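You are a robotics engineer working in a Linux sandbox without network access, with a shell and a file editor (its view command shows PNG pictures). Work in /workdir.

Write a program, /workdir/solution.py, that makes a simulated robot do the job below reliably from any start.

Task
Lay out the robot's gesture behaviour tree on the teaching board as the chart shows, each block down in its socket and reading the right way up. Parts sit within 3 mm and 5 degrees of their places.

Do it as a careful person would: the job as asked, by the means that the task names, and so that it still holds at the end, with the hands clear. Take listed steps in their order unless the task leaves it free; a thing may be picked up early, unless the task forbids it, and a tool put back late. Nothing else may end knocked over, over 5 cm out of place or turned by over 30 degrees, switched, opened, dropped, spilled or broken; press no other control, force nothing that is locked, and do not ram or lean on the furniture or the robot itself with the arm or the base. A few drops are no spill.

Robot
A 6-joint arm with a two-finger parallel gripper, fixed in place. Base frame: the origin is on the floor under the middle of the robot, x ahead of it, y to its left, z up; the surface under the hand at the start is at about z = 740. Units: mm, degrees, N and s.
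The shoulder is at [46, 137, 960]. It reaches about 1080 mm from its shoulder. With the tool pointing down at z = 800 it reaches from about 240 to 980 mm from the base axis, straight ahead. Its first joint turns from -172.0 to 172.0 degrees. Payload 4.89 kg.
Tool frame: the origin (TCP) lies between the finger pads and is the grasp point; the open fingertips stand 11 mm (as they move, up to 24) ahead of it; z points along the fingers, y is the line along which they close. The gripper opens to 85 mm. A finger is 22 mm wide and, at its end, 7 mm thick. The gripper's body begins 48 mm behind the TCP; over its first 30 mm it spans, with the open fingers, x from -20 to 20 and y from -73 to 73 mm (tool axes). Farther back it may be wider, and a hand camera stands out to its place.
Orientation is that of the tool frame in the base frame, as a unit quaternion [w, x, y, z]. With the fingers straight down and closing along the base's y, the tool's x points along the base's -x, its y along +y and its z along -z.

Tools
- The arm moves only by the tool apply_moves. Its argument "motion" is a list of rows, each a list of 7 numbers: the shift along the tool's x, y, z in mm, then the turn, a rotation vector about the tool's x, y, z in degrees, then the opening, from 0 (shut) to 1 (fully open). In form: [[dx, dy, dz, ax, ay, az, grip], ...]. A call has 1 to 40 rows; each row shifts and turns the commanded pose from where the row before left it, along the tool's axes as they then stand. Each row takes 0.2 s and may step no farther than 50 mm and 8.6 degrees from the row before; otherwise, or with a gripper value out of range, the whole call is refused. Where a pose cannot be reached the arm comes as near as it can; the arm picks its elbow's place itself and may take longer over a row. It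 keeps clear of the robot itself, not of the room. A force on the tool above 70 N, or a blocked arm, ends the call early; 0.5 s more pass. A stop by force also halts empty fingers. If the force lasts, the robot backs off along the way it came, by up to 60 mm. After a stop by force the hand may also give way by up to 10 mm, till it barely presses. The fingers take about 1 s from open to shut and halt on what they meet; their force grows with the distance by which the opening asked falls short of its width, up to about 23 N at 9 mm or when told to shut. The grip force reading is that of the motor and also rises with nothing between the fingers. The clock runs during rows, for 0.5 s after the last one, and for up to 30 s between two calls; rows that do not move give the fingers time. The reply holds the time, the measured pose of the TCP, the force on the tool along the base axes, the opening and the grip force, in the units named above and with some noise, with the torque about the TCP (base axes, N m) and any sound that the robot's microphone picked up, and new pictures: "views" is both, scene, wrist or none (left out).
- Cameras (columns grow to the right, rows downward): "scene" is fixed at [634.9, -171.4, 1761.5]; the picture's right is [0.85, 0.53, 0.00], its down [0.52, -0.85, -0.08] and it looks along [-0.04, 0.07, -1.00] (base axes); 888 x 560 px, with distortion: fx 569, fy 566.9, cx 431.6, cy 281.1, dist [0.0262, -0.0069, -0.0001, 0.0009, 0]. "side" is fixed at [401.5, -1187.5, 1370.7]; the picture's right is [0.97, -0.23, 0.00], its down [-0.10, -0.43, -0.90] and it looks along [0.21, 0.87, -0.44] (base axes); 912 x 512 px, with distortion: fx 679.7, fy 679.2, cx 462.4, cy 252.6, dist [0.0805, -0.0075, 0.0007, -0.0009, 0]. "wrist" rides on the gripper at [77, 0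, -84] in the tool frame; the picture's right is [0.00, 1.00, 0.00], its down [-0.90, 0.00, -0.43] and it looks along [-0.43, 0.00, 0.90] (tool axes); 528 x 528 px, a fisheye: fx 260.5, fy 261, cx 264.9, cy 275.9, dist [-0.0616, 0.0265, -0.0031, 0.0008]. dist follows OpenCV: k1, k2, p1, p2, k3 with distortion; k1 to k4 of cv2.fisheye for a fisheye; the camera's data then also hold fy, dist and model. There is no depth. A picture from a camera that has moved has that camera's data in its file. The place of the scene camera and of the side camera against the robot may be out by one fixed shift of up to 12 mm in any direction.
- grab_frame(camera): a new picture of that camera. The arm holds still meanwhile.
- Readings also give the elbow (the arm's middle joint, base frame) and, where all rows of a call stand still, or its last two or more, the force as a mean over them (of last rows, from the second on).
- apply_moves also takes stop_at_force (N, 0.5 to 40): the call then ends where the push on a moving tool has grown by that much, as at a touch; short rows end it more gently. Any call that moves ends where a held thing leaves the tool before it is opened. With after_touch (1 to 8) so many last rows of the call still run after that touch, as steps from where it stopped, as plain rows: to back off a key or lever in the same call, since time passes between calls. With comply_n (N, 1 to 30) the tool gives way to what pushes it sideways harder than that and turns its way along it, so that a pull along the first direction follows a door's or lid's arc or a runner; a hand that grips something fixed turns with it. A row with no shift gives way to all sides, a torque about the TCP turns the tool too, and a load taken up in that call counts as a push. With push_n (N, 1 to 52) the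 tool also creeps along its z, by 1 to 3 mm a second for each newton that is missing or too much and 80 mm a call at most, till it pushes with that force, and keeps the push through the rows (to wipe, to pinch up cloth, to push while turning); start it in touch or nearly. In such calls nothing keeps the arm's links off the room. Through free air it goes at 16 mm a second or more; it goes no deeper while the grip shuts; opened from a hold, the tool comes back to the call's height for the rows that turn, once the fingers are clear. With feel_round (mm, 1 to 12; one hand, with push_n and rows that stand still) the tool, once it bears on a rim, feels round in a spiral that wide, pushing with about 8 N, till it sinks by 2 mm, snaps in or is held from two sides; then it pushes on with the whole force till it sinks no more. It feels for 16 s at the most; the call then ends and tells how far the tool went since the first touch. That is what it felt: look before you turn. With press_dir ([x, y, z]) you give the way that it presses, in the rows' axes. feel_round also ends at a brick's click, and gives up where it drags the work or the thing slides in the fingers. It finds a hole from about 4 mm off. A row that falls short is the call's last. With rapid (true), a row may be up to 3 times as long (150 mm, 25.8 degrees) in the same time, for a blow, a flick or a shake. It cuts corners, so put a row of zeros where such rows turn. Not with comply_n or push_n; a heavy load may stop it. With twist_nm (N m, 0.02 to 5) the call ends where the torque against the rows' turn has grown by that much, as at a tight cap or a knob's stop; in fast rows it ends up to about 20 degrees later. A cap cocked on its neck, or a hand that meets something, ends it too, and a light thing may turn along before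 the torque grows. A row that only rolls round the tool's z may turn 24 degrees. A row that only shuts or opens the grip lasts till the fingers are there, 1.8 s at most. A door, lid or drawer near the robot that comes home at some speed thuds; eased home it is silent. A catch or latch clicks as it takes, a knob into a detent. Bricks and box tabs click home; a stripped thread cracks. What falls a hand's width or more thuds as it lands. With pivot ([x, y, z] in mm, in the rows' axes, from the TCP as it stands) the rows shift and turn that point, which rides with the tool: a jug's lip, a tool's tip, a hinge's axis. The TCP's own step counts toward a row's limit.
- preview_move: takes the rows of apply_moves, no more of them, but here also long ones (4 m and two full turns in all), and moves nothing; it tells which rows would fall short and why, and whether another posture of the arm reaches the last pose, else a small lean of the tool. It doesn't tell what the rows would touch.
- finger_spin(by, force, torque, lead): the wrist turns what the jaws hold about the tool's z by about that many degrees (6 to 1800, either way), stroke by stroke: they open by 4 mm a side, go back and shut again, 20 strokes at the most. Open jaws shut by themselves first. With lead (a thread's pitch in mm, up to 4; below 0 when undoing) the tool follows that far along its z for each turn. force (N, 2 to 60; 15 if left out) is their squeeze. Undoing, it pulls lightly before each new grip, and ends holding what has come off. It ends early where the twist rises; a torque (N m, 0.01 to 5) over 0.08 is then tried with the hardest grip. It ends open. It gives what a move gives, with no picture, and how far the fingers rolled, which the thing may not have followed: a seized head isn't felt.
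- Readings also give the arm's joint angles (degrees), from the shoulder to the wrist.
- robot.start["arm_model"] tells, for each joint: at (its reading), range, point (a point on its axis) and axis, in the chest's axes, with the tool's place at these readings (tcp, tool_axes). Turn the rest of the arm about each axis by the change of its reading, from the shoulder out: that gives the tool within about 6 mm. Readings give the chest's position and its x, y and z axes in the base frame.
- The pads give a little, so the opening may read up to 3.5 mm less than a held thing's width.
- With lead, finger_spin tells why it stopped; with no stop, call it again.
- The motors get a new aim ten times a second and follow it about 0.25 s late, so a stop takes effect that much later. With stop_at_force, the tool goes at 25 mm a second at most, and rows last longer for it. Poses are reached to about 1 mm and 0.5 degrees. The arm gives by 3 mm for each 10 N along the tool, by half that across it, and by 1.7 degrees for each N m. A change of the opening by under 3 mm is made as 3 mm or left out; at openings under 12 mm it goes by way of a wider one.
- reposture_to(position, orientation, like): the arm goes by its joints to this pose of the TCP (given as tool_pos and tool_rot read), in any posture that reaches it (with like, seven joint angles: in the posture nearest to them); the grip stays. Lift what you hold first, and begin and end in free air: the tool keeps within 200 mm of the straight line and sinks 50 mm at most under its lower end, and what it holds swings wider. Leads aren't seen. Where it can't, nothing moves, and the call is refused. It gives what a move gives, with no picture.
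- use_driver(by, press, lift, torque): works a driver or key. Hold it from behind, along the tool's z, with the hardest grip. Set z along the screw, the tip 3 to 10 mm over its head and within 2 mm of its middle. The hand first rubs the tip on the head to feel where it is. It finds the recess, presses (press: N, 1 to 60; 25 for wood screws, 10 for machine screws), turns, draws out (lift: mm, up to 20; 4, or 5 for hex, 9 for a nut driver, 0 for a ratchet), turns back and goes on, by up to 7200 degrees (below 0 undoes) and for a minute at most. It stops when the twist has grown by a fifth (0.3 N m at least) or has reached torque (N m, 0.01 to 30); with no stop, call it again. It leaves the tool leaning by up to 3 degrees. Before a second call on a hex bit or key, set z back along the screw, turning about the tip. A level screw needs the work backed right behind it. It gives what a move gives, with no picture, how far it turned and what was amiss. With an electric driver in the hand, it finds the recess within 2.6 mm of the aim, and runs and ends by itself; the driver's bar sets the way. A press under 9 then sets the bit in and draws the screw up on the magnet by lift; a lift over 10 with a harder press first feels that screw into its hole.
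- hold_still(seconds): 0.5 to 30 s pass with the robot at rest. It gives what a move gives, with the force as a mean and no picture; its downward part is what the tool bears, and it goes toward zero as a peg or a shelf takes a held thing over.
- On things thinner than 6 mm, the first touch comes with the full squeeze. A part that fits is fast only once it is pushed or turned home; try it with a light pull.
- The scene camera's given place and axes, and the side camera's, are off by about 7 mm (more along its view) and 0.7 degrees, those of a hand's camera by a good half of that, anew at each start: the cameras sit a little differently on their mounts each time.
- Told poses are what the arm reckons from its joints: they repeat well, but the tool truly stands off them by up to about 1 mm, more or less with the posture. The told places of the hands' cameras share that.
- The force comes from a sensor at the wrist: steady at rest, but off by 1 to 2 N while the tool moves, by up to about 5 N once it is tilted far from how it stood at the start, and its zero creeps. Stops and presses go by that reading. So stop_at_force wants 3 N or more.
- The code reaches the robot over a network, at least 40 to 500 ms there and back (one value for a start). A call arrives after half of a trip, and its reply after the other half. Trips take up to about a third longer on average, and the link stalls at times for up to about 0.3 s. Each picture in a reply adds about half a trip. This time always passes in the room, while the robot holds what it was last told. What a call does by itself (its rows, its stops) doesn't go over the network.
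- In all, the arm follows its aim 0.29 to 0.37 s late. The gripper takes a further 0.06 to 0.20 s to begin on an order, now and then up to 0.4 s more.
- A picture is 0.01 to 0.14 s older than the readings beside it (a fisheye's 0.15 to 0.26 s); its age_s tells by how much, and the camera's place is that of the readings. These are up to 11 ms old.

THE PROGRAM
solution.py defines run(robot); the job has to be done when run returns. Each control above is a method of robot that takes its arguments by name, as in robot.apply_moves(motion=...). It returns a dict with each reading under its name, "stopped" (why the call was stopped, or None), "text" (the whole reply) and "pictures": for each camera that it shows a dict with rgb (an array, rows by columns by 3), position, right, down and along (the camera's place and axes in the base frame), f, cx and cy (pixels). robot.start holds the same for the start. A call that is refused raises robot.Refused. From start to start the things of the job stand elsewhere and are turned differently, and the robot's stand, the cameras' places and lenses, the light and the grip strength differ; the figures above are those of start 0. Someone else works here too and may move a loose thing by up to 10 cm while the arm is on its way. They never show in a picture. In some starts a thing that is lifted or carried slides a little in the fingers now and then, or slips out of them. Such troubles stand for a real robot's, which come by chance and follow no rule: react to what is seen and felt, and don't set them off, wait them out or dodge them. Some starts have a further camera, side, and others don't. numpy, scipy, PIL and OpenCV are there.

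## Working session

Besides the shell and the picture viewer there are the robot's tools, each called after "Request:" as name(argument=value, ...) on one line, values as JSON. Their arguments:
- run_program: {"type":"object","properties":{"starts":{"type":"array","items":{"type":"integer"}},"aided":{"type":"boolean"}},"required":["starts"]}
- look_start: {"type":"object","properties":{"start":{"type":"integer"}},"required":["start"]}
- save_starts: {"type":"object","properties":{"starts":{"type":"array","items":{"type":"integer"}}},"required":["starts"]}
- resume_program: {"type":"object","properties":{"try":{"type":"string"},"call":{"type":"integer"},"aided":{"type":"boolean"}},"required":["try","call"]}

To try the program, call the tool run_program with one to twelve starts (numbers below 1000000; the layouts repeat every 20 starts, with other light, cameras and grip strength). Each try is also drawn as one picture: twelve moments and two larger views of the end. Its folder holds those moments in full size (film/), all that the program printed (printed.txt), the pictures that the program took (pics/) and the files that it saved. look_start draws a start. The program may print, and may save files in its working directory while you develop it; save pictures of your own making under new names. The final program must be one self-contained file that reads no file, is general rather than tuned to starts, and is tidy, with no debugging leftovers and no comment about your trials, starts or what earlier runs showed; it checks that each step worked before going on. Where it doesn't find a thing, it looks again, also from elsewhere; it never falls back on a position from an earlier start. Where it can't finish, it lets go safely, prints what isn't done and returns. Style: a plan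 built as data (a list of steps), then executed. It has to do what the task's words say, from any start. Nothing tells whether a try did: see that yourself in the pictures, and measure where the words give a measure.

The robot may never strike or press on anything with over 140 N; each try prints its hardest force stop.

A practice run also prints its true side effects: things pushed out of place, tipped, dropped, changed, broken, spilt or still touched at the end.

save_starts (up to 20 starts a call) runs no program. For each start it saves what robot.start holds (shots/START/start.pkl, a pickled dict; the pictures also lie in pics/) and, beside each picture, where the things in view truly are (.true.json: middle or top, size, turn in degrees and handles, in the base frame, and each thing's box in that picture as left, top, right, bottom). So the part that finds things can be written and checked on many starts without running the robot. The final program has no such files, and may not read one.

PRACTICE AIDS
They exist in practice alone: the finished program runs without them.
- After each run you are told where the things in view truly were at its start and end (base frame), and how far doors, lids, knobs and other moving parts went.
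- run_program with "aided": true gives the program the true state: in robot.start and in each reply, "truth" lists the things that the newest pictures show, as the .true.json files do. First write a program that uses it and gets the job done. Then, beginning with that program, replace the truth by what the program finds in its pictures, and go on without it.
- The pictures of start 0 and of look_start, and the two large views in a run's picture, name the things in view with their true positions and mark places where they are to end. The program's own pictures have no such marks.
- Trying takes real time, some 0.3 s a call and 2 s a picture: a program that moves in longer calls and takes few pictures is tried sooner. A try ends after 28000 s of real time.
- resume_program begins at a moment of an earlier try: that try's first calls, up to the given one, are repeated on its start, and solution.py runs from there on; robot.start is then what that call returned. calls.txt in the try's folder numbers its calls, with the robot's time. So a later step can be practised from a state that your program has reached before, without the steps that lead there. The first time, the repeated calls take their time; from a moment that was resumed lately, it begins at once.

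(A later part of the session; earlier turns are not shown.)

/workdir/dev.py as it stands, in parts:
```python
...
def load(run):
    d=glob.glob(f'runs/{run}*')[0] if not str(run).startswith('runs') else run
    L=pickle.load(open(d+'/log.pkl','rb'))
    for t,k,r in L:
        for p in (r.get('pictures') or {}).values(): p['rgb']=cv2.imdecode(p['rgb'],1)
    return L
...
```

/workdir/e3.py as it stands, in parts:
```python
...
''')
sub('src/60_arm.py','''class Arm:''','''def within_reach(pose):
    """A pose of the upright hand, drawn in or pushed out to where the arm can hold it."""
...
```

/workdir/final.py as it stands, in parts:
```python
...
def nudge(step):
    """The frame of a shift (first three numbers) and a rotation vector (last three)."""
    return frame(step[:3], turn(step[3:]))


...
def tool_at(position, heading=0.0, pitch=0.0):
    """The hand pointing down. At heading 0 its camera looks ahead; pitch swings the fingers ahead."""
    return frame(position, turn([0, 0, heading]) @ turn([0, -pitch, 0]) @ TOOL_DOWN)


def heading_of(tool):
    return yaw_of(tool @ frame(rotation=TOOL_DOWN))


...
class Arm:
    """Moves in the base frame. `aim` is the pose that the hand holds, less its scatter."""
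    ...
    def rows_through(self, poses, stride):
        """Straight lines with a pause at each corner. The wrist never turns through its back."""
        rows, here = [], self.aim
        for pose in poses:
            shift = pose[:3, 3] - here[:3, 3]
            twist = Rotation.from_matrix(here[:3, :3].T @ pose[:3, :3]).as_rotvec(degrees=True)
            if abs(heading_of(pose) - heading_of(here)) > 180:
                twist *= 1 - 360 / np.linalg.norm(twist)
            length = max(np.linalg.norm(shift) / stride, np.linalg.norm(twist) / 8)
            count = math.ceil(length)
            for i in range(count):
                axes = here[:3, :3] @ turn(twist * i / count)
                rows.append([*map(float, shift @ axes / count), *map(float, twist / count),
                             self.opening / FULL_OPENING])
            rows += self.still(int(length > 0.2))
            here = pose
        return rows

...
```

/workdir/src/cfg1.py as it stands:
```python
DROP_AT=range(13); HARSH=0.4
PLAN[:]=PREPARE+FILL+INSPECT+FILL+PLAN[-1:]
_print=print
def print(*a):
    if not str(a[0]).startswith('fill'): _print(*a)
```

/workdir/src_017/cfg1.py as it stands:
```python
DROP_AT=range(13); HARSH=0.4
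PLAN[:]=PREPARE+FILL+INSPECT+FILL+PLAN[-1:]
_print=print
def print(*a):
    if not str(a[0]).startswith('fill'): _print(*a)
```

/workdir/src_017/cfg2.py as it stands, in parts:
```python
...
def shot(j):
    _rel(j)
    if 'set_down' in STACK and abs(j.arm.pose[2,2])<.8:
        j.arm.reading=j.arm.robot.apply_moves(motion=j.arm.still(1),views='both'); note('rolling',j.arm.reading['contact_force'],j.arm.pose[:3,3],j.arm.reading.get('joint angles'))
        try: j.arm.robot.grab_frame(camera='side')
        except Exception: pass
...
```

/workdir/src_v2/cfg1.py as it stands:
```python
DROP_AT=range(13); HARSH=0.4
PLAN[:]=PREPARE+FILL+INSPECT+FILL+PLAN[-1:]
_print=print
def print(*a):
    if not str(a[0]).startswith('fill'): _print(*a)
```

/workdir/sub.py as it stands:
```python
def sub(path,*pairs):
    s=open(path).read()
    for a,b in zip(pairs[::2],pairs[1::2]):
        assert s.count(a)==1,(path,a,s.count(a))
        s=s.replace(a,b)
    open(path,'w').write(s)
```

```bash
cd /workdir; python t24.py 031_start46 143 166 | cut -c1-170; python - <<'E'
from lib import *
from dev import *
L=load('runs/031_start46')
for i in range(155,160): print(i,L[i][2].get('joint angles'),L[i][2]['text'][-300:].replace('\n',' | '))
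E
./mk.sh "src/inject.py src/cfg1.py"
```

```text
143 fill5/search/study 7 {'views': 'wrist'} [ 405.9 -109.3  868.3] -4 52.1 [-0.2, 0.9, 0.3] None 344
144 fill5/search/study 7 {'views': 'wrist'} [519.7 -57.6 868.6] -4 52.1 [-0.8, 0.2, 0.5] None 346
145 fill5/examine 12 {'views': 'wrist'} [481.8 -62.3 824.6] -45 52.1 [-0.1, 0.3, 0.9] None 351
146 fill5/examine 7 {'views': 'wrist'} [401.8 -45.9 823.8] -45 52.1 [-0.4, 0.2, 0.2] None 354
147 fill5/pick 3 {'views': 'none'} [401.5 -47.1 824.6] -45 55.9 [-0.2, 0.3, 0.3] None 357
148 fill5/pick 14 {'views': 'none', 'stop_at_force': 5.0} [401.7 -46.8 770. ] -45 55.9 [-0.6, 0.2, 0.5] None 360
149 fill5/pick 2 {'views': 'wrist'} [401.7 -46.8 770.1] -45 39.9 [-0.5, 0.3, 1.1] None 362
150 fill5/pick 5 {'views': 'none'} [402.  -47.1 813.4] -45 39.9 [-0.8, 0.5, -0.4] None 364
151 free_hand 2 {'views': 'none'} [401.9 -47.1 813.3] -45 39.9 [-0.6, 0.4, -0.5] None 365
152 free_hand/park/set_down 22 {'views': 'none'} [400.2 -47.3 813.8] 100 39.9 [-0.2, 0.8, -0.2] None 370
153 free_hand/park/set_down 19 {'views': 'none', 'stop_at_force': 5.0} [400.2 -47.3 770. ] 100 39.9 [-0.1, 0.2, 1.0] stopped in row 17: the force on the tool changed by a
154 free_hand/park/set_down/release 2 {'views': 'none'} [400.1 -47.2 770. ] 100 52.1 [-0.4, 0.4, 1.1] None 376
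155 free_hand/park/set_down/release 5 {'views': 'none'} [400.1 -47.  824.5] 100 52.1 [0.0, 0.7, -0.3] None 378
156 free_hand/release 2 {'views': 'none'} [400.2 -47.  824.5] 100 52.1 [0.0, 0.5, -0.2] None 379
157 fill5/examine 26 {'views': 'wrist'} [414.6 -60.8 824.5] 144 52.1 [-0.6, 0.6, 0.7] None 381
158 free_hand/release 2 {'views': 'none'} [414.6 -60.7 824.4] 144 52.1 [-0.8, 0.9, 0.6] None 382
159 fill5/examine 31 {'views': 'wrist'} [ 456.7 -106.6  825.1] -80 52.1 [-0.9, 0.6, 0.0] None 389
160 fill5/examine 7 {'views': 'wrist'} [400.9 -46.1 825.3] -80 52.1 [-0.3, 0.0, -0.1] None 392
161 fill5/pick 4 {'views': 'none'} [400.9 -46.2 825.3] -80 55.9 [0.0, 0.0, 0.2] None 395
162 fill5/pick 14 {'views': 'none', 'stop_at_force': 5.0} [400.1 -46.5 769.3] -80 55.9 [-0.2, 0.3, 0.6] None 398
163 fill5/pick 2 {'views': 'wrist'} [400.1 -46.5 769.4] -80 39.9 [-0.3, 0.8, 0.6] None 401
164 fill5/pick 5 {'views': 'none'} [399.9 -46.3 813.1] -80 39.9 [0.1, -0.1, -0.7] None 402
165 fill5/insert5/aim5 14 {'views': 'wrist'} [ 506.8 -101.   812.9] -41 0.0 [-0.4, 0.2, 0.5] stopped in row 7: the held thing left the tool; the commande 404
155 [-30.9, -1.7, 0.0, 146.0, 144.3, 89.9, -130.9] rque: [-0.09, 0.0, 0.0] | width: 52.1 | finger_force: 0.0 | joint angles: [-30.9, -1.7, 0.0, 146.0, 144.3, 89.9, -130.9] | elbow: [53.2, 13.0, 1384.8] | joints allow a turn about the tool's z of: [300.0, -40.0] | chest position: [-0.1, -0.1, 960.2] | chest axes: [[1.0, 0.0, 0.0], [0.0, 1.0, 0.0], [0.0, 0.0, 1.0]]
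156 [-30.9, -1.7, 0.0, 146.0, 144.3, 89.9, -130.9] ue: [-0.06, -0.02, 0.0] | width: 52.1 | finger_force: 0.1 | joint angles: [-30.9, -1.7, 0.0, 146.0, 144.3, 89.9, -130.9] | elbow: [53.2, 13.0, 1384.8] | joints allow a turn about the tool's z of: [300.0, -40.0] | chest position: [-0.1, -0.1, 960.2] | chest axes: [[1.0, 0.0, 0.0], [0.0, 1.0, 0.0], [0.0, 0.0, 1.0]]
157 [-31.3, 0.7, 0.0, 143.7, 144.8, 90.3, -175.2] 385.1] | out of reach, approached as far as the arm can: row 7 (row 7: joint 6 at its end (1 is at the shoulder); short by 2.0 mm and 3.0 degrees) | joints allow a turn about the tool's z of: [350.0, 0.0] | chest position: [-0.1, -0.1, 960.2] | chest axes: [[1.0, 0.0, 0.0], [0.0, 1.0, 0.0], [0.0, 0.0, 1.0]]
158 [-31.3, 0.7, 0.0, 143.7, 144.8, 90.3, -175.1] orque: [-0.12, -0.12, 0.02] | width: 52.1 | finger_force: 0.0 | joint angles: [-31.3, 0.7, 0.0, 143.7, 144.8, 90.3, -175.1] | elbow: [68.0, 3.0, 1385.1] | joints allow a turn about the tool's z of: [350.0, 0.0] | chest position: [-0.1, -0.1, 960.2] | chest axes: [[1.0, 0.0, 0.0], [0.0, 1.0, 0.0], [0.0, 0.0, 1.0]]
159 [-34.0, 7.4, 0.0, 135.9, 143.2, 90.2, 45.6] e: [-0.07, -0.12, 0.02] | width: 52.1 | finger_force: 0.1 | joint angles: [-34.0, 7.4, 0.0, 135.9, 143.2, 90.2, 45.6] | elbow: [108.9, -25.0, 1381.0] | joints allow a turn about the tool's z of: [130.0, -220.0] | chest position: [-0.1, -0.1, 960.2] | chest axes: [[1.0, 0.0, 0.0], [0.0, 1.0, 0.0], [0.0, 0.0, 1.0]]
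```

Request:
run_program(starts=[37,38,39,42], aided=true)

```text
start 37: the program ran to its end; ended at 2001 s after 757 calls; force stops 0; side effects: none; picture: runs/032_start37/film.png
truly, at the start (base frame, mm): teaching board middle [544.0, -121.0, 749.0], turned -93.0 degrees; sequence block middle [513.0, 150.0, 753.0], turned -89.0 degrees; run condition block middle [568.0, 150.0, 753.0], turned -88.0 degrees; lights block middle [623.0, 150.0, 753.0], turned -87.0 degrees; selector block middle [513.0, -442.0, 753.0], turned -87.0 degrees; sequence block middle [623.0, 222.0, 753.0], turned -95.0 degrees; sequence block middle [678.0, 150.0, 753.0], turned -90.0 degrees; nose-up condition block middle [568.0, -442.0, 753.0], turned -89.0 degrees; clockwise block middle [623.0, -442.0, 753.0], turned -94.0 degrees; anticlockwise block middle [568.0, -370.0, 753.0], turned -89.0 degrees; side condition block middle [513.0, -370.0, 753.0], turned -92.0 degrees; repeat block middle [568.0, 222.0, 753.0], turned -94.0 degrees; clockwise block middle [678.0, 222.0, 753.0], turned -86.0 degrees; forward block middle [623.0, -370.0, 753.0], turned -93.0 degrees; node tray middle [595.0, 186.0, 746.0], turned -90.0 degrees; white jack plug middle [482.0, 311.0, 746.0], turned -90.0 degrees
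truly, at the end (base frame, mm): teaching board middle [544.0, -121.0, 749.0], turned -93.0 degrees; sequence block middle [636.0, -86.0, 763.0], turned -93.0 degrees; run condition block middle [596.0, 16.0, 763.0], turned -93.0 degrees; lights block middle [592.0, -53.0, 763.0], turned -93.0 degrees; selector block middle [588.0, -143.0, 763.0], turned -93.0 degrees; sequence block middle [540.0, -212.0, 763.0], turned -92.0 degrees; sequence block middle [547.0, -42.0, 763.0], turned -93.0 degrees; nose-up condition block middle [506.0, 26.0, 763.0], turned -93.0 degrees; clockwise block middle [503.0, -39.0, 763.0], turned -92.0 degrees; anticlockwise block middle [499.0, -104.0, 763.0], turned -93.0 degrees; side condition block middle [496.0, -175.0, 763.0], turned -93.0 degrees; repeat block middle [493.0, -239.0, 763.0], turned -92.0 degrees; clockwise block middle [450.0, -197.0, 763.0], turned -93.0 degrees; forward block middle [446.0, -262.0, 763.0], turned -93.0 degrees; block tray middle [595.0, -406.0, 746.0], turned -90.0 degrees; node tray middle [595.0, 186.0, 746.0], turned -90.0 degrees
All blocks are in their sockets.
TRUTH ok cpu 261

start 38: the program ran to its end; ended at 1513 s after 594 calls; force stops 0; side effects: none; picture: runs/032_start38/film.png
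truly, at the start (base frame, mm): teaching board middle [580.0, -267.0, 749.0], turned -89.0 degrees; sequence block middle [513.0, 0.0, 753.0], turned -89.0 degrees; run condition block middle [568.0, 0.0, 753.0], turned -88.0 degrees; lights block middle [623.0, 0.0, 753.0], turned -87.0 degrees; selector block middle [513.0, -592.0, 753.0], turned -87.0 degrees; sequence block middle [623.0, 72.0, 753.0], turned -95.0 degrees; sequence block middle [678.0, 0.0, 753.0], turned -90.0 degrees; nose-up condition block middle [568.0, -592.0, 753.0], turned -89.0 degrees; clockwise block middle [623.0, -592.0, 753.0], turned -93.0 degrees; anticlockwise block middle [568.0, -520.0, 753.0], turned -89.0 degrees; side condition block middle [513.0, -520.0, 753.0], turned -92.0 degrees; repeat block middle [568.0, 72.0, 753.0], turned -94.0 degrees; clockwise block middle [678.0, 72.0, 753.0], turned -85.0 degrees; forward block middle [623.0, -520.0, 753.0], turned -93.0 degrees; block tray middle [595.0, -556.0, 746.0], turned -90.0 degrees; red jack plug middle [482.0, -681.0, 746.0], turned -90.0 degrees
truly, at the end (base frame, mm): teaching board middle [580.0, -267.0, 749.0], turned -89.0 degrees; sequence block middle [579.0, -188.0, 763.0], turned -89.0 degrees; run condition block middle [623.0, -127.0, 763.0], turned -89.0 degrees; lights block middle [624.0, -197.0, 763.0], turned -89.0 degrees; selector block middle [625.0, -287.0, 763.0], turned -89.0 degrees; sequence block middle [582.0, -357.0, 763.0], turned -89.0 degrees; sequence block middle [670.0, -226.0, 763.0], turned -89.0 degrees; nose-up condition block middle [533.0, -123.0, 763.0], turned -89.0 degrees; clockwise block middle [534.0, -188.0, 763.0], turned -89.0 degrees; anticlockwise block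 middle [535.0, -253.0, 763.0], turned -89.0 degrees; side condition block middle [536.0, -323.0, 763.0], turned -89.0 degrees; repeat block middle [536.0, -388.0, 763.0], turned -89.0 degrees; clockwise block middle [491.0, -349.0, 763.0], turned -90.0 degrees; forward block middle [492.0, -413.0, 763.0], turned -89.0 degrees; block tray middle [595.0, -556.0, 746.0], turned -90.0 degrees; stop block middle [678.0, -520.0, 753.0], turned -94.0 degrees
setting the block down: stopped in row 20: the held thing left the tool; the commanded pose is now the measured one
All blocks are in their sockets.
TRUTH ok cpu 161

start 39: the program ran to its end; ended at 1891 s after 654 calls; force stops 0; side effects: none; picture: runs/032_start39/film.png
truly, at the start (base frame, mm): teaching board middle [601.0, -113.0, 749.0], turned -88.0 degrees; sequence block middle [563.0, 156.0, 753.0], turned -93.0 degrees; run condition block middle [618.0, 153.0, 753.0], turned -92.0 degrees; lights block middle [672.0, 150.0, 753.0], turned -90.0 degrees; selector block middle [563.0, -442.0, 753.0], turned -87.0 degrees; sequence block middle [677.0, 222.0, 753.0], turned -99.0 degrees; sequence block middle [727.0, 146.0, 753.0], turned -93.0 degrees; nose-up condition block middle [618.0, -442.0, 753.0], turned -89.0 degrees; clockwise block middle [673.0, -442.0, 753.0], turned -94.0 degrees; anticlockwise block middle [618.0, -370.0, 753.0], turned -89.0 degrees; side condition block middle [563.0, -370.0, 753.0], turned -92.0 degrees; repeat block middle [622.0, 225.0, 753.0], turned -97.0 degrees; clockwise block middle [732.0, 218.0, 753.0], turned -89.0 degrees; forward block middle [673.0, -370.0, 753.0], turned -93.0 degrees; white jack plug middle [532.0,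 311.0, 746.0], turned -90.0 degrees; yellow jack plug middle [532.0, 341.0, 746.0], turned -90.0 degrees
truly, at the end (base frame, mm): teaching board middle [601.0, -113.0, 749.0], turned -88.0 degrees; sequence block middle [598.0, -33.0, 763.0], turned -87.0 degrees; run condition block middle [640.0, 29.0, 763.0], turned -88.0 degrees; lights block middle [643.0, -41.0, 763.0], turned -88.0 degrees; selector block middle [647.0, -131.0, 763.0], turned -88.0 degrees; sequence block middle [605.0, -203.0, 763.0], turned -88.0 degrees; sequence block middle [689.0, -69.0, 763.0], turned -88.0 degrees; nose-up condition block middle [550.0, 30.0, 763.0], turned -87.0 degrees; clockwise block middle [514.0, -197.0, 763.0], turned -88.0 degrees; anticlockwise block middle [555.0, -100.0, 763.0], turned -88.0 degrees; side condition block middle [558.0, -169.0, 763.0], turned -88.0 degrees; repeat block middle [560.0, -234.0, 763.0], turned -87.0 degrees; clockwise block middle [553.0, -35.0, 763.0], turned -87.0 degrees; forward block middle [516.0, -262.0, 763.0], turned -88.0 degrees; block tray middle [642.0, -408.0, 746.0], turned -89.0 degrees; stop block middle [724.0, -372.0, 753.0], turned -94.0 degrees
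All blocks are in their sockets.
TRUTH ok cpu 200

start 42: the program ran to its end; ended at 1541 s after 623 calls; force stops 0; side effects: none; picture: runs/032_start42/film.png
truly, at the start (base frame, mm): teaching board middle [650.0, -256.0, 749.0], turned -87.0 degrees; sequence block middle [563.0, 0.0, 753.0], turned -89.0 degrees; run condition block middle [618.0, 0.0, 753.0], turned -88.0 degrees; lights block middle [673.0, 0.0, 753.0], turned -87.0 degrees; selector block middle [563.0, -592.0, 753.0], turned -87.0 degrees; sequence block middle [673.0, 72.0, 753.0], turned -95.0 degrees; sequence block middle [728.0, 0.0, 753.0], turned -90.0 degrees; nose-up condition block middle [618.0, -592.0, 753.0], turned -89.0 degrees; clockwise block middle [673.0, -592.0, 753.0], turned -94.0 degrees; anticlockwise block middle [618.0, -520.0, 753.0], turned -89.0 degrees; side condition block middle [563.0, -520.0, 753.0], turned -92.0 degrees; repeat block middle [618.0, 72.0, 753.0], turned -94.0 degrees; clockwise block middle [728.0, 72.0, 753.0], turned -86.0 degrees; forward block middle [673.0, -520.0, 753.0], turned -93.0 degrees; blue jack plug middle [532.0, 221.0, 746.0], turned -90.0 degrees; yellow jack plug middle [532.0, 191.0, 746.0], turned -90.0 degrees
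truly, at the end (base frame, mm): teaching board middle [650.0, -256.0, 749.0], turned -87.0 degrees; sequence block middle [646.0, -176.0, 763.0], turned -87.0 degrees; run condition block middle [688.0, -114.0, 763.0], turned -87.0 degrees; lights block middle [691.0, -184.0, 763.0], turned -87.0 degrees; selector block middle [696.0, -274.0, 763.0], turned -87.0 degrees; sequence block middle [654.0, -346.0, 763.0], turned -87.0 degrees; sequence block middle [738.0, -212.0, 763.0], turned -87.0 degrees; nose-up condition block middle [599.0, -113.0, 763.0], turned -87.0 degrees; clockwise block middle [564.0, -340.0, 763.0], turned -87.0 degrees; anticlockwise block middle [604.0, -243.0, 763.0], turned -87.0 degrees; side condition block middle [608.0, -312.0, 763.0], turned -87.0 degrees; repeat block middle [610.0, -378.0, 763.0], turned -88.0 degrees; clockwise block middle [601.0, -178.0, 763.0], turned -87.0 degrees; forward block middle [567.0, -405.0, 763.0], turned -87.0 degrees; tree chart middle [910.0, -263.0, 873.0], turned -93.0 degrees; stop block middle [728.0, -520.0, 753.0], turned -94.0 degrees
All blocks are in their sockets.
TRUTH ok cpu 157
```

```bash
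cd /workdir; python - <<'E'
from sub import sub
sub('src/60_arm.py','''            if abs(heading_of(pose) - heading_of(here)) > 180:
''','''            swing = heading_of(pose) - heading_of(here)
            if abs(swing) > 90 and swing * (here[2, :3] @ twist) < 0:
''')
E
./mk.sh final; python - <<'E'
from solution import *
rng=np.random.default_rng(0); a=Arm.__new__(Arm); a.opening=50; worst=0; top=0
for k in range(3000):
    h0=rng.uniform(-115,115); h1=rng.uniform(-115,115) if k%2 else h0-np.sign(h0)*(180+rng.normal(0,.2))
    if abs(h1)>115: continue
    a.aim=tool_at((500,0,850),h0)@nudge(np.r_[0,0,0,rng.normal(0,.4,3)]); goal=tool_at((600,50,830),h1,rng.choice([0,0,25,-64]) if k%2 else 0)
    p=a.aim
    for r in a.rows_through([goal],40):
        assert np.linalg.norm(r[3:6])<8.6; p=p@nudge(np.array(r[:6])); top=max(top,abs(heading_of(p)))
    worst=max(worst,np.abs(p-goal).max())
print('worst end error',worst,'largest heading on the way',top)
E
awk 'length>104' solution.py | wc -l; grep -n "open(\|pickle\|truth\|development" solution.py; cmp solution.py final.py && echo clean; python -m pyflakes solution.py 2>/dev/null
```

```text
worst end error 1.3642420526593924e-12 largest heading on the way 114.93084127540773
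0
clean
```

Request:
run_program(starts=[20400,31741,45062,58383,61904,77225,83546,96867,104188,119509])

```text
start 20400: the program ran to its end; ended at 512 s after 200 calls; force stops 0; side effects: none; picture: runs/033_start20400/film.png
truly, at the start (base frame, mm): teaching board middle [657.0, -111.0, 749.0], turned -93.0 degrees; sequence block middle [613.0, 150.0, 753.0], turned -89.0 degrees; run condition block middle [668.0, 150.0, 753.0], turned -88.0 degrees; lights block middle [723.0, 150.0, 753.0], turned -87.0 degrees; selector block middle [613.0, -442.0, 753.0], turned -87.0 degrees; sequence block middle [723.0, 222.0, 753.0], turned -95.0 degrees; sequence block middle [778.0, 150.0, 753.0], turned -90.0 degrees; nose-up condition block middle [668.0, -442.0, 753.0], turned -89.0 degrees; clockwise block middle [723.0, -442.0, 753.0], turned -94.0 degrees; anticlockwise block middle [668.0, -370.0, 753.0], turned -89.0 degrees; side condition block middle [613.0, -370.0, 753.0], turned -92.0 degrees; repeat block middle [668.0, 222.0, 753.0], turned -94.0 degrees; clockwise block middle [778.0, 222.0, 753.0], turned -86.0 degrees; forward block middle [723.0, -370.0, 753.0], turned -93.0 degrees; node tray middle [695.0, 186.0, 746.0], turned -90.0 degrees; white jack plug middle [582.0, 311.0, 746.0], turned -90.0 degrees
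truly, at the end (base frame, mm): teaching board middle [657.0, -111.0, 749.0], turned -93.0 degrees; sequence block middle [749.0, -76.0, 763.0], turned -94.0 degrees; run condition block middle [710.0, 27.0, 763.0], turned -93.0 degrees; lights block middle [706.0, -43.0, 763.0], turned -93.0 degrees; selector block middle [701.0, -134.0, 763.0], turned -93.0 degrees; sequence block middle [652.0, -201.0, 763.0], turned -93.0 degrees; sequence block middle [662.0, -31.0, 763.0], turned -93.0 degrees; nose-up condition block middle [621.0, 37.0, 763.0], turned -94.0 degrees; clockwise block middle [617.0, -28.0, 763.0], turned -93.0 degrees; anticlockwise block middle [613.0, -93.0, 763.0], turned -94.0 degrees; side condition block middle [608.0, -163.0, 763.0], turned -94.0 degrees; repeat block middle [605.0, -227.0, 763.0], turned -94.0 degrees; clockwise block middle [562.0, -185.0, 763.0], turned -94.0 degrees; forward block middle [558.0, -250.0, 763.0], turned -94.0 degrees; node tray middle [695.0, 186.0, 746.0], turned -90.0 degrees; block tray middle [695.0, -406.0, 746.0], turned -90.0 degrees
All blocks are in their sockets.

start 31741: the program ran to its end; ended at 483 s after 208 calls; force stops 0; side effects: none; picture: runs/033_start31741/film.png
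truly, at the start (base frame, mm): teaching board middle [665.0, -100.0, 749.0], turned -91.0 degrees; sequence block middle [563.0, 150.0, 753.0], turned -89.0 degrees; run condition block middle [618.0, 150.0, 753.0], turned -88.0 degrees; lights block middle [673.0, 150.0, 753.0], turned -87.0 degrees; selector block middle [563.0, -442.0, 753.0], turned -87.0 degrees; sequence block middle [673.0, 222.0, 753.0], turned -95.0 degrees; sequence block middle [728.0, 150.0, 753.0], turned -90.0 degrees; nose-up condition block middle [618.0, -442.0, 753.0], turned -89.0 degrees; clockwise block middle [673.0, -442.0, 753.0], turned -93.0 degrees; anticlockwise block middle [618.0, -370.0, 753.0], turned -89.0 degrees; side condition block middle [563.0, -370.0, 753.0], turned -92.0 degrees; repeat block middle [618.0, 222.0, 753.0], turned -94.0 degrees; clockwise block middle [728.0, 222.0, 753.0], turned -85.0 degrees; forward block middle [673.0, -370.0, 753.0], turned -93.0 degrees; node tray middle [645.0, 186.0, 746.0], turned -90.0 degrees; tree chart middle [917.0, -80.0, 873.0], turned -87.0 degrees
truly, at the end (base frame, mm): teaching board middle [665.0, -100.0, 749.0], turned -91.0 degrees; sequence block middle [756.0, -61.0, 763.0], turned -90.0 degrees; run condition block middle [712.0, 40.0, 763.0], turned -91.0 degrees; lights block middle [712.0, -31.0, 763.0], turned -90.0 degrees; selector block middle [711.0, -121.0, 763.0], turned -91.0 degrees; sequence block middle [665.0, -190.0, 763.0], turned -91.0 degrees; sequence block middle [667.0, -19.0, 763.0], turned -90.0 degrees; nose-up condition block middle [622.0, 45.0, 763.0], turned -91.0 degrees; clockwise block middle [575.0, -179.0, 763.0], turned -90.0 degrees; anticlockwise block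 middle [620.0, -84.0, 763.0], turned -90.0 degrees; side condition block middle [620.0, -155.0, 763.0], turned -91.0 degrees; repeat block middle [619.0, -219.0, 763.0], turned -90.0 degrees; clockwise block middle [622.0, -20.0, 763.0], turned -91.0 degrees; forward block middle [574.0, -244.0, 763.0], turned -91.0 degrees; tree chart middle [917.0, -80.0, 873.0], turned -87.0 degrees; node tray middle [645.0, 186.0, 746.0], turned -90.0 degrees
fill socket 2: the fingers shut to 0 mm, not 40
All blocks are in their sockets.

start 45062: the program ran to its end; ended at 440 s after 197 calls; force stops 0; side effects: none; picture: runs/033_start45062/film.png
truly, at the start (base frame, mm): teaching board middle [650.0, -255.0, 749.0], turned -87.0 degrees; sequence block middle [563.0, 0.0, 753.0], turned -89.0 degrees; run condition block middle [618.0, 0.0, 753.0], turned -88.0 degrees; lights block middle [673.0, 0.0, 753.0], turned -87.0 degrees; selector block middle [563.0, -592.0, 753.0], turned -87.0 degrees; sequence block middle [673.0, 72.0, 753.0], turned -95.0 degrees; sequence block middle [728.0, 0.0, 753.0], turned -90.0 degrees; nose-up condition block middle [618.0, -592.0, 753.0], turned -89.0 degrees; clockwise block middle [673.0, -592.0, 753.0], turned -93.0 degrees; anticlockwise block middle [618.0, -520.0, 753.0], turned -89.0 degrees; side condition block middle [563.0, -520.0, 753.0], turned -92.0 degrees; repeat block middle [618.0, 72.0, 753.0], turned -94.0 degrees; clockwise block middle [728.0, 72.0, 753.0], turned -85.0 degrees; forward block middle [673.0, -520.0, 753.0], turned -93.0 degrees; node tray middle [645.0, 36.0, 746.0], turned -90.0 degrees; white jack plug middle [532.0, 161.0, 746.0], turned -90.0 degrees
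truly, at the end (base frame, mm): teaching board middle [650.0, -255.0, 749.0], turned -87.0 degrees; sequence block middle [647.0, -176.0, 763.0], turned -87.0 degrees; run condition block middle [689.0, -113.0, 763.0], turned -87.0 degrees; lights block middle [692.0, -184.0, 763.0], turned -87.0 degrees; selector block middle [696.0, -274.0, 763.0], turned -87.0 degrees; sequence block middle [654.0, -346.0, 763.0], turned -87.0 degrees; sequence block middle [738.0, -212.0, 763.0], turned -87.0 degrees; nose-up condition block middle [599.0, -113.0, 763.0], turned -87.0 degrees; clockwise block middle [564.0, -339.0, 763.0], turned -87.0 degrees; anticlockwise block middle [604.0, -243.0, 763.0], turned -87.0 degrees; side condition block middle [607.0, -313.0, 763.0], turned -87.0 degrees; repeat block middle [611.0, -378.0, 763.0], turned -87.0 degrees; clockwise block middle [602.0, -178.0, 763.0], turned -87.0 degrees; forward block middle [567.0, -405.0, 763.0], turned -87.0 degrees; tree chart middle [910.0, -262.0, 873.0], turned -93.0 degrees; stop block middle [728.0, -520.0, 753.0], turned -94.0 degrees
All blocks are in their sockets.

start 58383: the program ran to its end; ended at 471 s after 193 calls; force stops 0; side effects: none; picture: runs/033_start58383/film.png
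truly, at the start (base frame, mm): teaching board middle [652.0, -198.0, 749.0], turned -87.0 degrees; sequence block middle [563.0, 50.0, 753.0], turned -89.0 degrees; run condition block middle [618.0, 50.0, 753.0], turned -88.0 degrees; lights block middle [673.0, 50.0, 753.0], turned -87.0 degrees; selector block middle [563.0, -542.0, 753.0], turned -87.0 degrees; sequence block middle [673.0, 122.0, 753.0], turned -95.0 degrees; sequence block middle [728.0, 50.0, 753.0], turned -90.0 degrees; nose-up condition block middle [618.0, -542.0, 753.0], turned -89.0 degrees; clockwise block middle [673.0, -542.0, 753.0], turned -93.0 degrees; anticlockwise block middle [618.0, -470.0, 753.0], turned -89.0 degrees; side condition block middle [563.0, -470.0, 753.0], turned -92.0 degrees; repeat block middle [618.0, 122.0, 753.0], turned -94.0 degrees; clockwise block middle [728.0, 122.0, 753.0], turned -85.0 degrees; forward block middle [673.0, -470.0, 753.0], turned -93.0 degrees; node tray middle [645.0, 86.0, 746.0], turned -90.0 degrees; tree chart middle [918.0, -196.0, 873.0], turned -89.0 degrees
truly, at the end (base frame, mm): teaching board middle [652.0, -198.0, 749.0], turned -87.0 degrees; sequence block middle [649.0, -118.0, 763.0], turned -87.0 degrees; run condition block middle [691.0, -56.0, 763.0], turned -87.0 degrees; lights block middle [694.0, -126.0, 763.0], turned -87.0 degrees; selector block middle [698.0, -216.0, 763.0], turned -88.0 degrees; sequence block middle [656.0, -288.0, 763.0], turned -87.0 degrees; sequence block middle [741.0, -154.0, 763.0], turned -87.0 degrees; nose-up condition block middle [601.0, -55.0, 763.0], turned -87.0 degrees; clockwise block middle [566.0, -282.0, 763.0], turned -88.0 degrees; anticlockwise block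 middle [606.0, -185.0, 763.0], turned -88.0 degrees; side condition block middle [610.0, -255.0, 763.0], turned -87.0 degrees; repeat block middle [613.0, -320.0, 763.0], turned -87.0 degrees; clockwise block middle [604.0, -120.0, 763.0], turned -87.0 degrees; forward block middle [569.0, -347.0, 763.0], turned -88.0 degrees; node tray middle [645.0, 86.0, 746.0], turned -90.0 degrees; tree chart middle [918.0, -196.0, 873.0], turned -89.0 degrees
All blocks are in their sockets.

start 61904: the program ran to its end; ended at 474 s after 194 calls; force stops 0; side effects: none; picture: runs/033_start61904/film.png
truly, at the start (base frame, mm): teaching board middle [583.0, -150.0, 749.0], turned -91.0 degrees; sequence block middle [513.0, 100.0, 753.0], turned -89.0 degrees; run condition block middle [568.0, 100.0, 753.0], turned -88.0 degrees; lights block middle [623.0, 100.0, 753.0], turned -87.0 degrees; selector block middle [514.0, -489.0, 753.0], turned -87.0 degrees; sequence block middle [623.0, 172.0, 753.0], turned -95.0 degrees; sequence block middle [678.0, 100.0, 753.0], turned -90.0 degrees; nose-up condition block middle [569.0, -489.0, 753.0], turned -89.0 degrees; clockwise block middle [624.0, -490.0, 753.0], turned -94.0 degrees; anticlockwise block middle [569.0, -417.0, 753.0], turned -89.0 degrees; side condition block middle [514.0, -417.0, 753.0], turned -92.0 degrees; repeat block middle [568.0, 172.0, 753.0], turned -94.0 degrees; clockwise block middle [678.0, 172.0, 753.0], turned -85.0 degrees; forward block middle [624.0, -418.0, 753.0], turned -93.0 degrees; node tray middle [595.0, 136.0, 746.0], turned -90.0 degrees; white jack plug middle [482.0, 261.0, 746.0], turned -90.0 degrees
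truly, at the end (base frame, mm): teaching board middle [583.0, -150.0, 749.0], turned -91.0 degrees; sequence block middle [674.0, -112.0, 763.0], turned -91.0 degrees; run condition block middle [630.0, -11.0, 763.0], turned -91.0 degrees; lights block middle [630.0, -80.0, 763.0], turned -91.0 degrees; selector block middle [628.0, -171.0, 763.0], turned -91.0 degrees; sequence block middle [582.0, -240.0, 763.0], turned -91.0 degrees; sequence block middle [585.0, -69.0, 763.0], turned -91.0 degrees; nose-up condition block middle [541.0, -4.0, 763.0], turned -91.0 degrees; clockwise block middle [492.0, -228.0, 763.0], turned -91.0 degrees; anticlockwise block middle [539.0, -134.0, 763.0], turned -91.0 degrees; side condition block middle [537.0, -204.0, 763.0], turned -91.0 degrees; repeat block middle [536.0, -269.0, 763.0], turned -90.0 degrees; clockwise block middle [539.0, -69.0, 763.0], turned -91.0 degrees; forward block middle [491.0, -293.0, 763.0], turned -91.0 degrees; tree chart middle [837.0, -147.0, 873.0], turned -91.0 degrees; node tray middle [595.0, 136.0, 746.0], turned -90.0 degrees
All blocks are in their sockets.

start 77225: the program ran to its end; ended at 502 s after 193 calls; force stops 0; side effects: none; picture: runs/033_start77225/film.png
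truly, at the start (base frame, mm): teaching board middle [587.0, -147.0, 749.0], turned -88.0 degrees; sequence block middle [513.0, 100.0, 753.0], turned -89.0 degrees; run condition block middle [568.0, 100.0, 753.0], turned -88.0 degrees; lights block middle [623.0, 100.0, 753.0], turned -87.0 degrees; selector block middle [513.0, -492.0, 753.0], turned -87.0 degrees; sequence block middle [623.0, 172.0, 753.0], turned -95.0 degrees; sequence block middle [678.0, 100.0, 753.0], turned -90.0 degrees; nose-up condition block middle [568.0, -492.0, 753.0], turned -89.0 degrees; clockwise block middle [623.0, -492.0, 753.0], turned -93.0 degrees; anticlockwise block middle [568.0, -420.0, 753.0], turned -89.0 degrees; side condition block middle [513.0, -420.0, 753.0], turned -92.0 degrees; repeat block middle [568.0, 172.0, 753.0], turned -94.0 degrees; clockwise block middle [678.0, 172.0, 753.0], turned -85.0 degrees; forward block middle [623.0, -420.0, 753.0], turned -93.0 degrees; node tray middle [595.0, 136.0, 746.0], turned -90.0 degrees; white patch lead middle [635.0, 260.0, 743.0]
truly, at the end (base frame, mm): teaching board middle [587.0, -147.0, 749.0], turned -88.0 degrees; sequence block middle [584.0, -67.0, 763.0], turned -88.0 degrees; run condition block middle [627.0, -5.0, 763.0], turned -88.0 degrees; lights block middle [630.0, -75.0, 763.0], turned -88.0 degrees; selector block middle [633.0, -165.0, 763.0], turned -88.0 degrees; sequence block middle [591.0, -236.0, 763.0], turned -88.0 degrees; sequence block middle [676.0, -103.0, 763.0], turned -88.0 degrees; nose-up condition block middle [537.0, -3.0, 763.0], turned -88.0 degrees; clockwise block middle [500.0, -230.0, 763.0], turned -88.0 degrees; anticlockwise block middle [542.0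, -133.0, 763.0], turned -88.0 degrees; side condition block middle [544.0, -204.0, 763.0], turned -88.0 degrees; repeat block middle [547.0, -269.0, 763.0], turned -88.0 degrees; clockwise block middle [539.0, -69.0, 763.0], turned -88.0 degrees; forward block middle [503.0, -295.0, 763.0], turned -88.0 degrees; node tray middle [595.0, 136.0, 746.0], turned -90.0 degrees; tree chart middle [860.0, -127.0, 873.0], turned -94.0 degrees
All blocks are in their sockets.

start 83546: the program ran to its end; ended at 453 s after 194 calls; force stops 0; side effects: none; picture: runs/033_start83546/film.png
truly, at the start (base frame, mm): teaching board middle [615.0, -64.0, 749.0], turned -94.0 degrees; sequence block middle [563.0, 200.0, 753.0], turned -89.0 degrees; run condition block middle [618.0, 200.0, 753.0], turned -88.0 degrees; lights block middle [673.0, 200.0, 753.0], turned -87.0 degrees; selector block middle [563.0, -392.0, 753.0], turned -87.0 degrees; sequence block middle [673.0, 272.0, 753.0], turned -95.0 degrees; sequence block middle [728.0, 200.0, 753.0], turned -90.0 degrees; nose-up condition block middle [618.0, -392.0, 753.0], turned -89.0 degrees; clockwise block middle [673.0, -392.0, 753.0], turned -94.0 degrees; anticlockwise block middle [618.0, -320.0, 753.0], turned -89.0 degrees; side condition block middle [563.0, -320.0, 753.0], turned -92.0 degrees; repeat block middle [618.0, 272.0, 753.0], turned -94.0 degrees; clockwise block middle [728.0, 272.0, 753.0], turned -86.0 degrees; forward block middle [673.0, -320.0, 753.0], turned -93.0 degrees; white jack plug middle [532.0, 361.0, 746.0], turned -90.0 degrees; node tray middle [645.0, 236.0, 746.0], turned -90.0 degrees
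truly, at the end (base frame, mm): teaching board middle [615.0, -64.0, 749.0], turned -94.0 degrees; sequence block middle [708.0, -30.0, 763.0], turned -94.0 degrees; run condition block middle [669.0, 73.0, 763.0], turned -94.0 degrees; lights block middle [665.0, 3.0, 763.0], turned -94.0 degrees; selector block middle [658.0, -87.0, 763.0], turned -94.0 degrees; sequence block middle [609.0, -153.0, 763.0], turned -94.0 degrees; sequence block middle [621.0, 16.0, 763.0], turned -94.0 degrees; nose-up condition block middle [580.0, 84.0, 763.0], turned -94.0 degrees; clockwise block middle [576.0, 19.0, 763.0], turned -94.0 degrees; anticlockwise block middle [571.0, -46.0, 763.0], turned -94.0 degrees; side condition block middle [566.0, -116.0, 763.0], turned -94.0 degrees; repeat block middle [561.0, -180.0, 763.0], turned -94.0 degrees; clockwise block middle [520.0, -137.0, 763.0], turned -94.0 degrees; forward block middle [515.0, -202.0, 763.0], turned -94.0 degrees; node tray middle [645.0, 236.0, 746.0], turned -90.0 degrees; block tray middle [645.0, -356.0, 746.0], turned -90.0 degrees
All blocks are in their sockets.

start 96867: the program ran to its end; ended at 445 s after 194 calls; force stops 0; side effects: none; picture: runs/033_start96867/film.png
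truly, at the start (base frame, mm): teaching board middle [658.0, -116.0, 749.0], turned -92.0 degrees; sequence block middle [551.0, 150.0, 753.0], turned -89.0 degrees; run condition block middle [606.0, 150.0, 753.0], turned -88.0 degrees; lights block middle [661.0, 150.0, 753.0], turned -87.0 degrees; selector block middle [563.0, -442.0, 753.0], turned -87.0 degrees; sequence block middle [661.0, 222.0, 753.0], turned -95.0 degrees; sequence block middle [716.0, 150.0, 753.0], turned -90.0 degrees; nose-up condition block middle [618.0, -442.0, 753.0], turned -89.0 degrees; clockwise block middle [673.0, -442.0, 753.0], turned -93.0 degrees; anticlockwise block middle [618.0, -370.0, 753.0], turned -89.0 degrees; side condition block middle [563.0, -370.0, 753.0], turned -92.0 degrees; repeat block middle [606.0, 222.0, 753.0], turned -94.0 degrees; clockwise block middle [716.0, 222.0, 753.0], turned -86.0 degrees; forward block middle [673.0, -370.0, 753.0], turned -93.0 degrees; block tray middle [645.0, -406.0, 746.0], turned -90.0 degrees; stop block middle [728.0, -370.0, 753.0], turned -94.0 degrees
truly, at the end (base frame, mm): teaching board middle [658.0, -116.0, 749.0], turned -92.0 degrees; sequence block middle [750.0, -80.0, 763.0], turned -92.0 degrees; run condition block middle [709.0, 22.0, 763.0], turned -93.0 degrees; lights block middle [706.0, -47.0, 763.0], turned -92.0 degrees; selector block middle [702.0, -138.0, 763.0], turned -92.0 degrees; sequence block middle [655.0, -205.0, 763.0], turned -92.0 degrees; sequence block middle [662.0, -35.0, 763.0], turned -92.0 degrees; nose-up condition block middle [620.0, 31.0, 763.0], turned -92.0 degrees; clockwise block middle [616.0, -33.0, 763.0], turned -92.0 degrees; anticlockwise block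 middle [614.0, -98.0, 763.0], turned -93.0 degrees; side condition block middle [611.0, -169.0, 763.0], turned -93.0 degrees; repeat block middle [608.0, -233.0, 763.0], turned -92.0 degrees; clockwise block middle [565.0, -191.0, 763.0], turned -93.0 degrees; forward block middle [562.0, -256.0, 763.0], turned -92.0 degrees; tree chart middle [906.0, -112.0, 873.0], turned -90.0 degrees; stop block middle [728.0, -370.0, 753.0], turned -94.0 degrees
All blocks are in their sockets.

start 104188: the program ran to its end; ended at 507 s after 211 calls; force stops 0; side effects: none; picture: runs/033_start104188/film.png
truly, at the start (base frame, mm): teaching board middle [615.0, -219.0, 749.0], turned -85.0 degrees; sequence block middle [565.0, 47.0, 753.0], turned -87.0 degrees; run condition block middle [620.0, 50.0, 753.0], turned -86.0 degrees; lights block middle [675.0, 52.0, 753.0], turned -85.0 degrees; selector block middle [563.0, -542.0, 753.0], turned -87.0 degrees; sequence block middle [672.0, 124.0, 753.0], turned -93.0 degrees; sequence block middle [730.0, 54.0, 753.0], turned -87.0 degrees; nose-up condition block middle [618.0, -542.0, 753.0], turned -89.0 degrees; clockwise block middle [673.0, -542.0, 753.0], turned -93.0 degrees; anticlockwise block middle [618.0, -470.0, 753.0], turned -89.0 degrees; side condition block middle [563.0, -470.0, 753.0], turned -92.0 degrees; repeat block middle [617.0, 121.0, 753.0], turned -91.0 degrees; clockwise block middle [727.0, 126.0, 753.0], turned -83.0 degrees; forward block middle [673.0, -470.0, 753.0], turned -93.0 degrees; node tray middle [645.0, 87.0, 746.0], turned -88.0 degrees; tree chart middle [893.0, -211.0, 873.0], turned -91.0 degrees
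truly, at the end (base frame, mm): teaching board middle [615.0, -219.0, 749.0], turned -85.0 degrees; sequence block middle [609.0, -139.0, 763.0], turned -86.0 degrees; run condition block middle [649.0, -76.0, 763.0], turned -86.0 degrees; lights block middle [654.0, -145.0, 763.0], turned -86.0 degrees; selector block middle [661.0, -235.0, 763.0], turned -86.0 degrees; sequence block middle [622.0, -309.0, 763.0], turned -85.0 degrees; sequence block middle [702.0, -172.0, 763.0], turned -85.0 degrees; nose-up condition block middle [558.0, -78.0, 763.0], turned -85.0 degrees; clockwise block middle [564.0, -143.0, 763.0], turned -85.0 degrees; anticlockwise block middle [569.0, -207.0, 763.0], turned -85.0 degrees; side condition block middle [574.0, -277.0, 763.0], turned -86.0 degrees; repeat block middle [580.0, -342.0, 763.0], turned -85.0 degrees; clockwise block middle [531.0, -306.0, 763.0], turned -86.0 degrees; forward block middle [537.0, -370.0, 763.0], turned -85.0 degrees; block tray middle [645.0, -506.0, 746.0], turned -90.0 degrees; stop block middle [728.0, -470.0, 753.0], turned -94.0 degrees
fill socket 2: a finger met something on the way down
fill socket 2: the block is no longer where it was
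fill socket 2: the block has to be set down and gripped anew
All blocks are in their sockets.

start 119509: the program ran to its end; ended at 567 s after 208 calls; force stops 0; side effects: none; picture: runs/033_start119509/film.png
truly, at the start (base frame, mm): teaching board middle [657.0, -158.0, 749.0], turned -95.0 degrees; sequence block middle [613.0, 100.0, 753.0], turned -89.0 degrees; run condition block middle [668.0, 100.0, 753.0], turned -88.0 degrees; lights block middle [723.0, 100.0, 753.0], turned -87.0 degrees; selector block middle [624.0, -491.0, 753.0], turned -85.0 degrees; sequence block middle [723.0, 172.0, 753.0], turned -95.0 degrees; sequence block middle [778.0, 100.0, 753.0], turned -90.0 degrees; nose-up condition block middle [679.0, -490.0, 753.0], turned -87.0 degrees; clockwise block middle [734.0, -488.0, 753.0], turned -92.0 degrees; anticlockwise block middle [677.0, -418.0, 753.0], turned -87.0 degrees; side condition block middle [622.0, -419.0, 753.0], turned -90.0 degrees; repeat block middle [668.0, 172.0, 753.0], turned -94.0 degrees; clockwise block middle [778.0, 172.0, 753.0], turned -85.0 degrees; forward block middle [732.0, -416.0, 753.0], turned -92.0 degrees
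truly, at the end (base frame, mm): teaching board middle [657.0, -158.0, 749.0], turned -95.0 degrees; sequence block middle [751.0, -127.0, 763.0], turned -96.0 degrees; run condition block middle [715.0, -23.0, 763.0], turned -95.0 degrees; lights block middle [709.0, -93.0, 763.0], turned -95.0 degrees; selector block middle [700.0, -182.0, 763.0], turned -95.0 degrees; sequence block middle [648.0, -247.0, 763.0], turned -96.0 degrees; sequence block middle [665.0, -78.0, 763.0], turned -95.0 degrees; nose-up condition block middle [626.0, -10.0, 763.0], turned -95.0 degrees; clockwise block middle [620.0, -75.0, 763.0], turned -96.0 degrees; anticlockwise block middle [614.0, -139.0, 763.0], turned -96.0 degrees; side condition block middle [607.0, -209.0, 763.0], turned -96.0 degrees; repeat block middle [601.0, -273.0, 763.0], turned -96.0 degrees; clockwise block middle [560.0, -229.0, 763.0], turned -95.0 degrees; forward block middle [554.0, -294.0, 763.0], turned -96.0 degrees; node tray middle [695.0, 136.0, 746.0], turned -90.0 degrees; block tray middle [705.0, -453.0, 746.0], turned -88.0 degrees
fill socket 3: the fingers shut to 0 mm, not 40
All blocks are in their sockets.
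```

```bash
cd /workdir && cmp solution.py final.py && wc solution.py && grep -n -E "open\(|truth|pickle|imwrite|\.save\(" solution.py; cat check.py; ls runs | tail -12
```

```text
 1375  7337 61413 solution.py
import sys,numpy as np
from final import SOCKETS
NAMES=['sequence','run','lights','selector','sequence','sequence','nose','cw','acw','side','repeat','cw','forward']
for line in sys.stdin:
    if not line.strip(): continue
    s,rest=line.split(':'); P=np.array([[float(x) for x in p.split()] for p in rest.split(',')])
    b,P=P[0],P[1:]; a=np.radians(b[2]); R=np.array([[np.cos(a),-np.sin(a)],[np.sin(a),np.cos(a)]])
    G=SOCKETS@R.T+b[:2]
    m=[min((i for i in range(13) if NAMES[i]==NAMES[k]),key=lambda i:np.linalg.norm(G[i]-P[k,:2])) for k in range(13)]
    d=np.linalg.norm(G[m]-P[:,:2],axis=1)
    # the board's turn is only told to a whole degree: best turn within that rounding
    best=min(np.linalg.norm((SOCKETS@np.array([[np.cos(t),-np.sin(t)],[np.sin(t),np.cos(t)]]).T+b[:2])[m]-P[:,:2],axis=1).max() for t in a+np.radians(np.linspace(-.5,.5,21)))
    print(s,'distinct',len(set(m)),'max mm %.1f (%.1f within rounding of the turn)'%(d.max(),best),'max deg',np.abs(P[:,2]-b[2]).max())
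032_start39
032_start42
033_start104188
033_start119509
033_start20400
033_start31741
033_start45062
033_start58383
033_start61904
033_start77225
033_start83546
033_start96867
```

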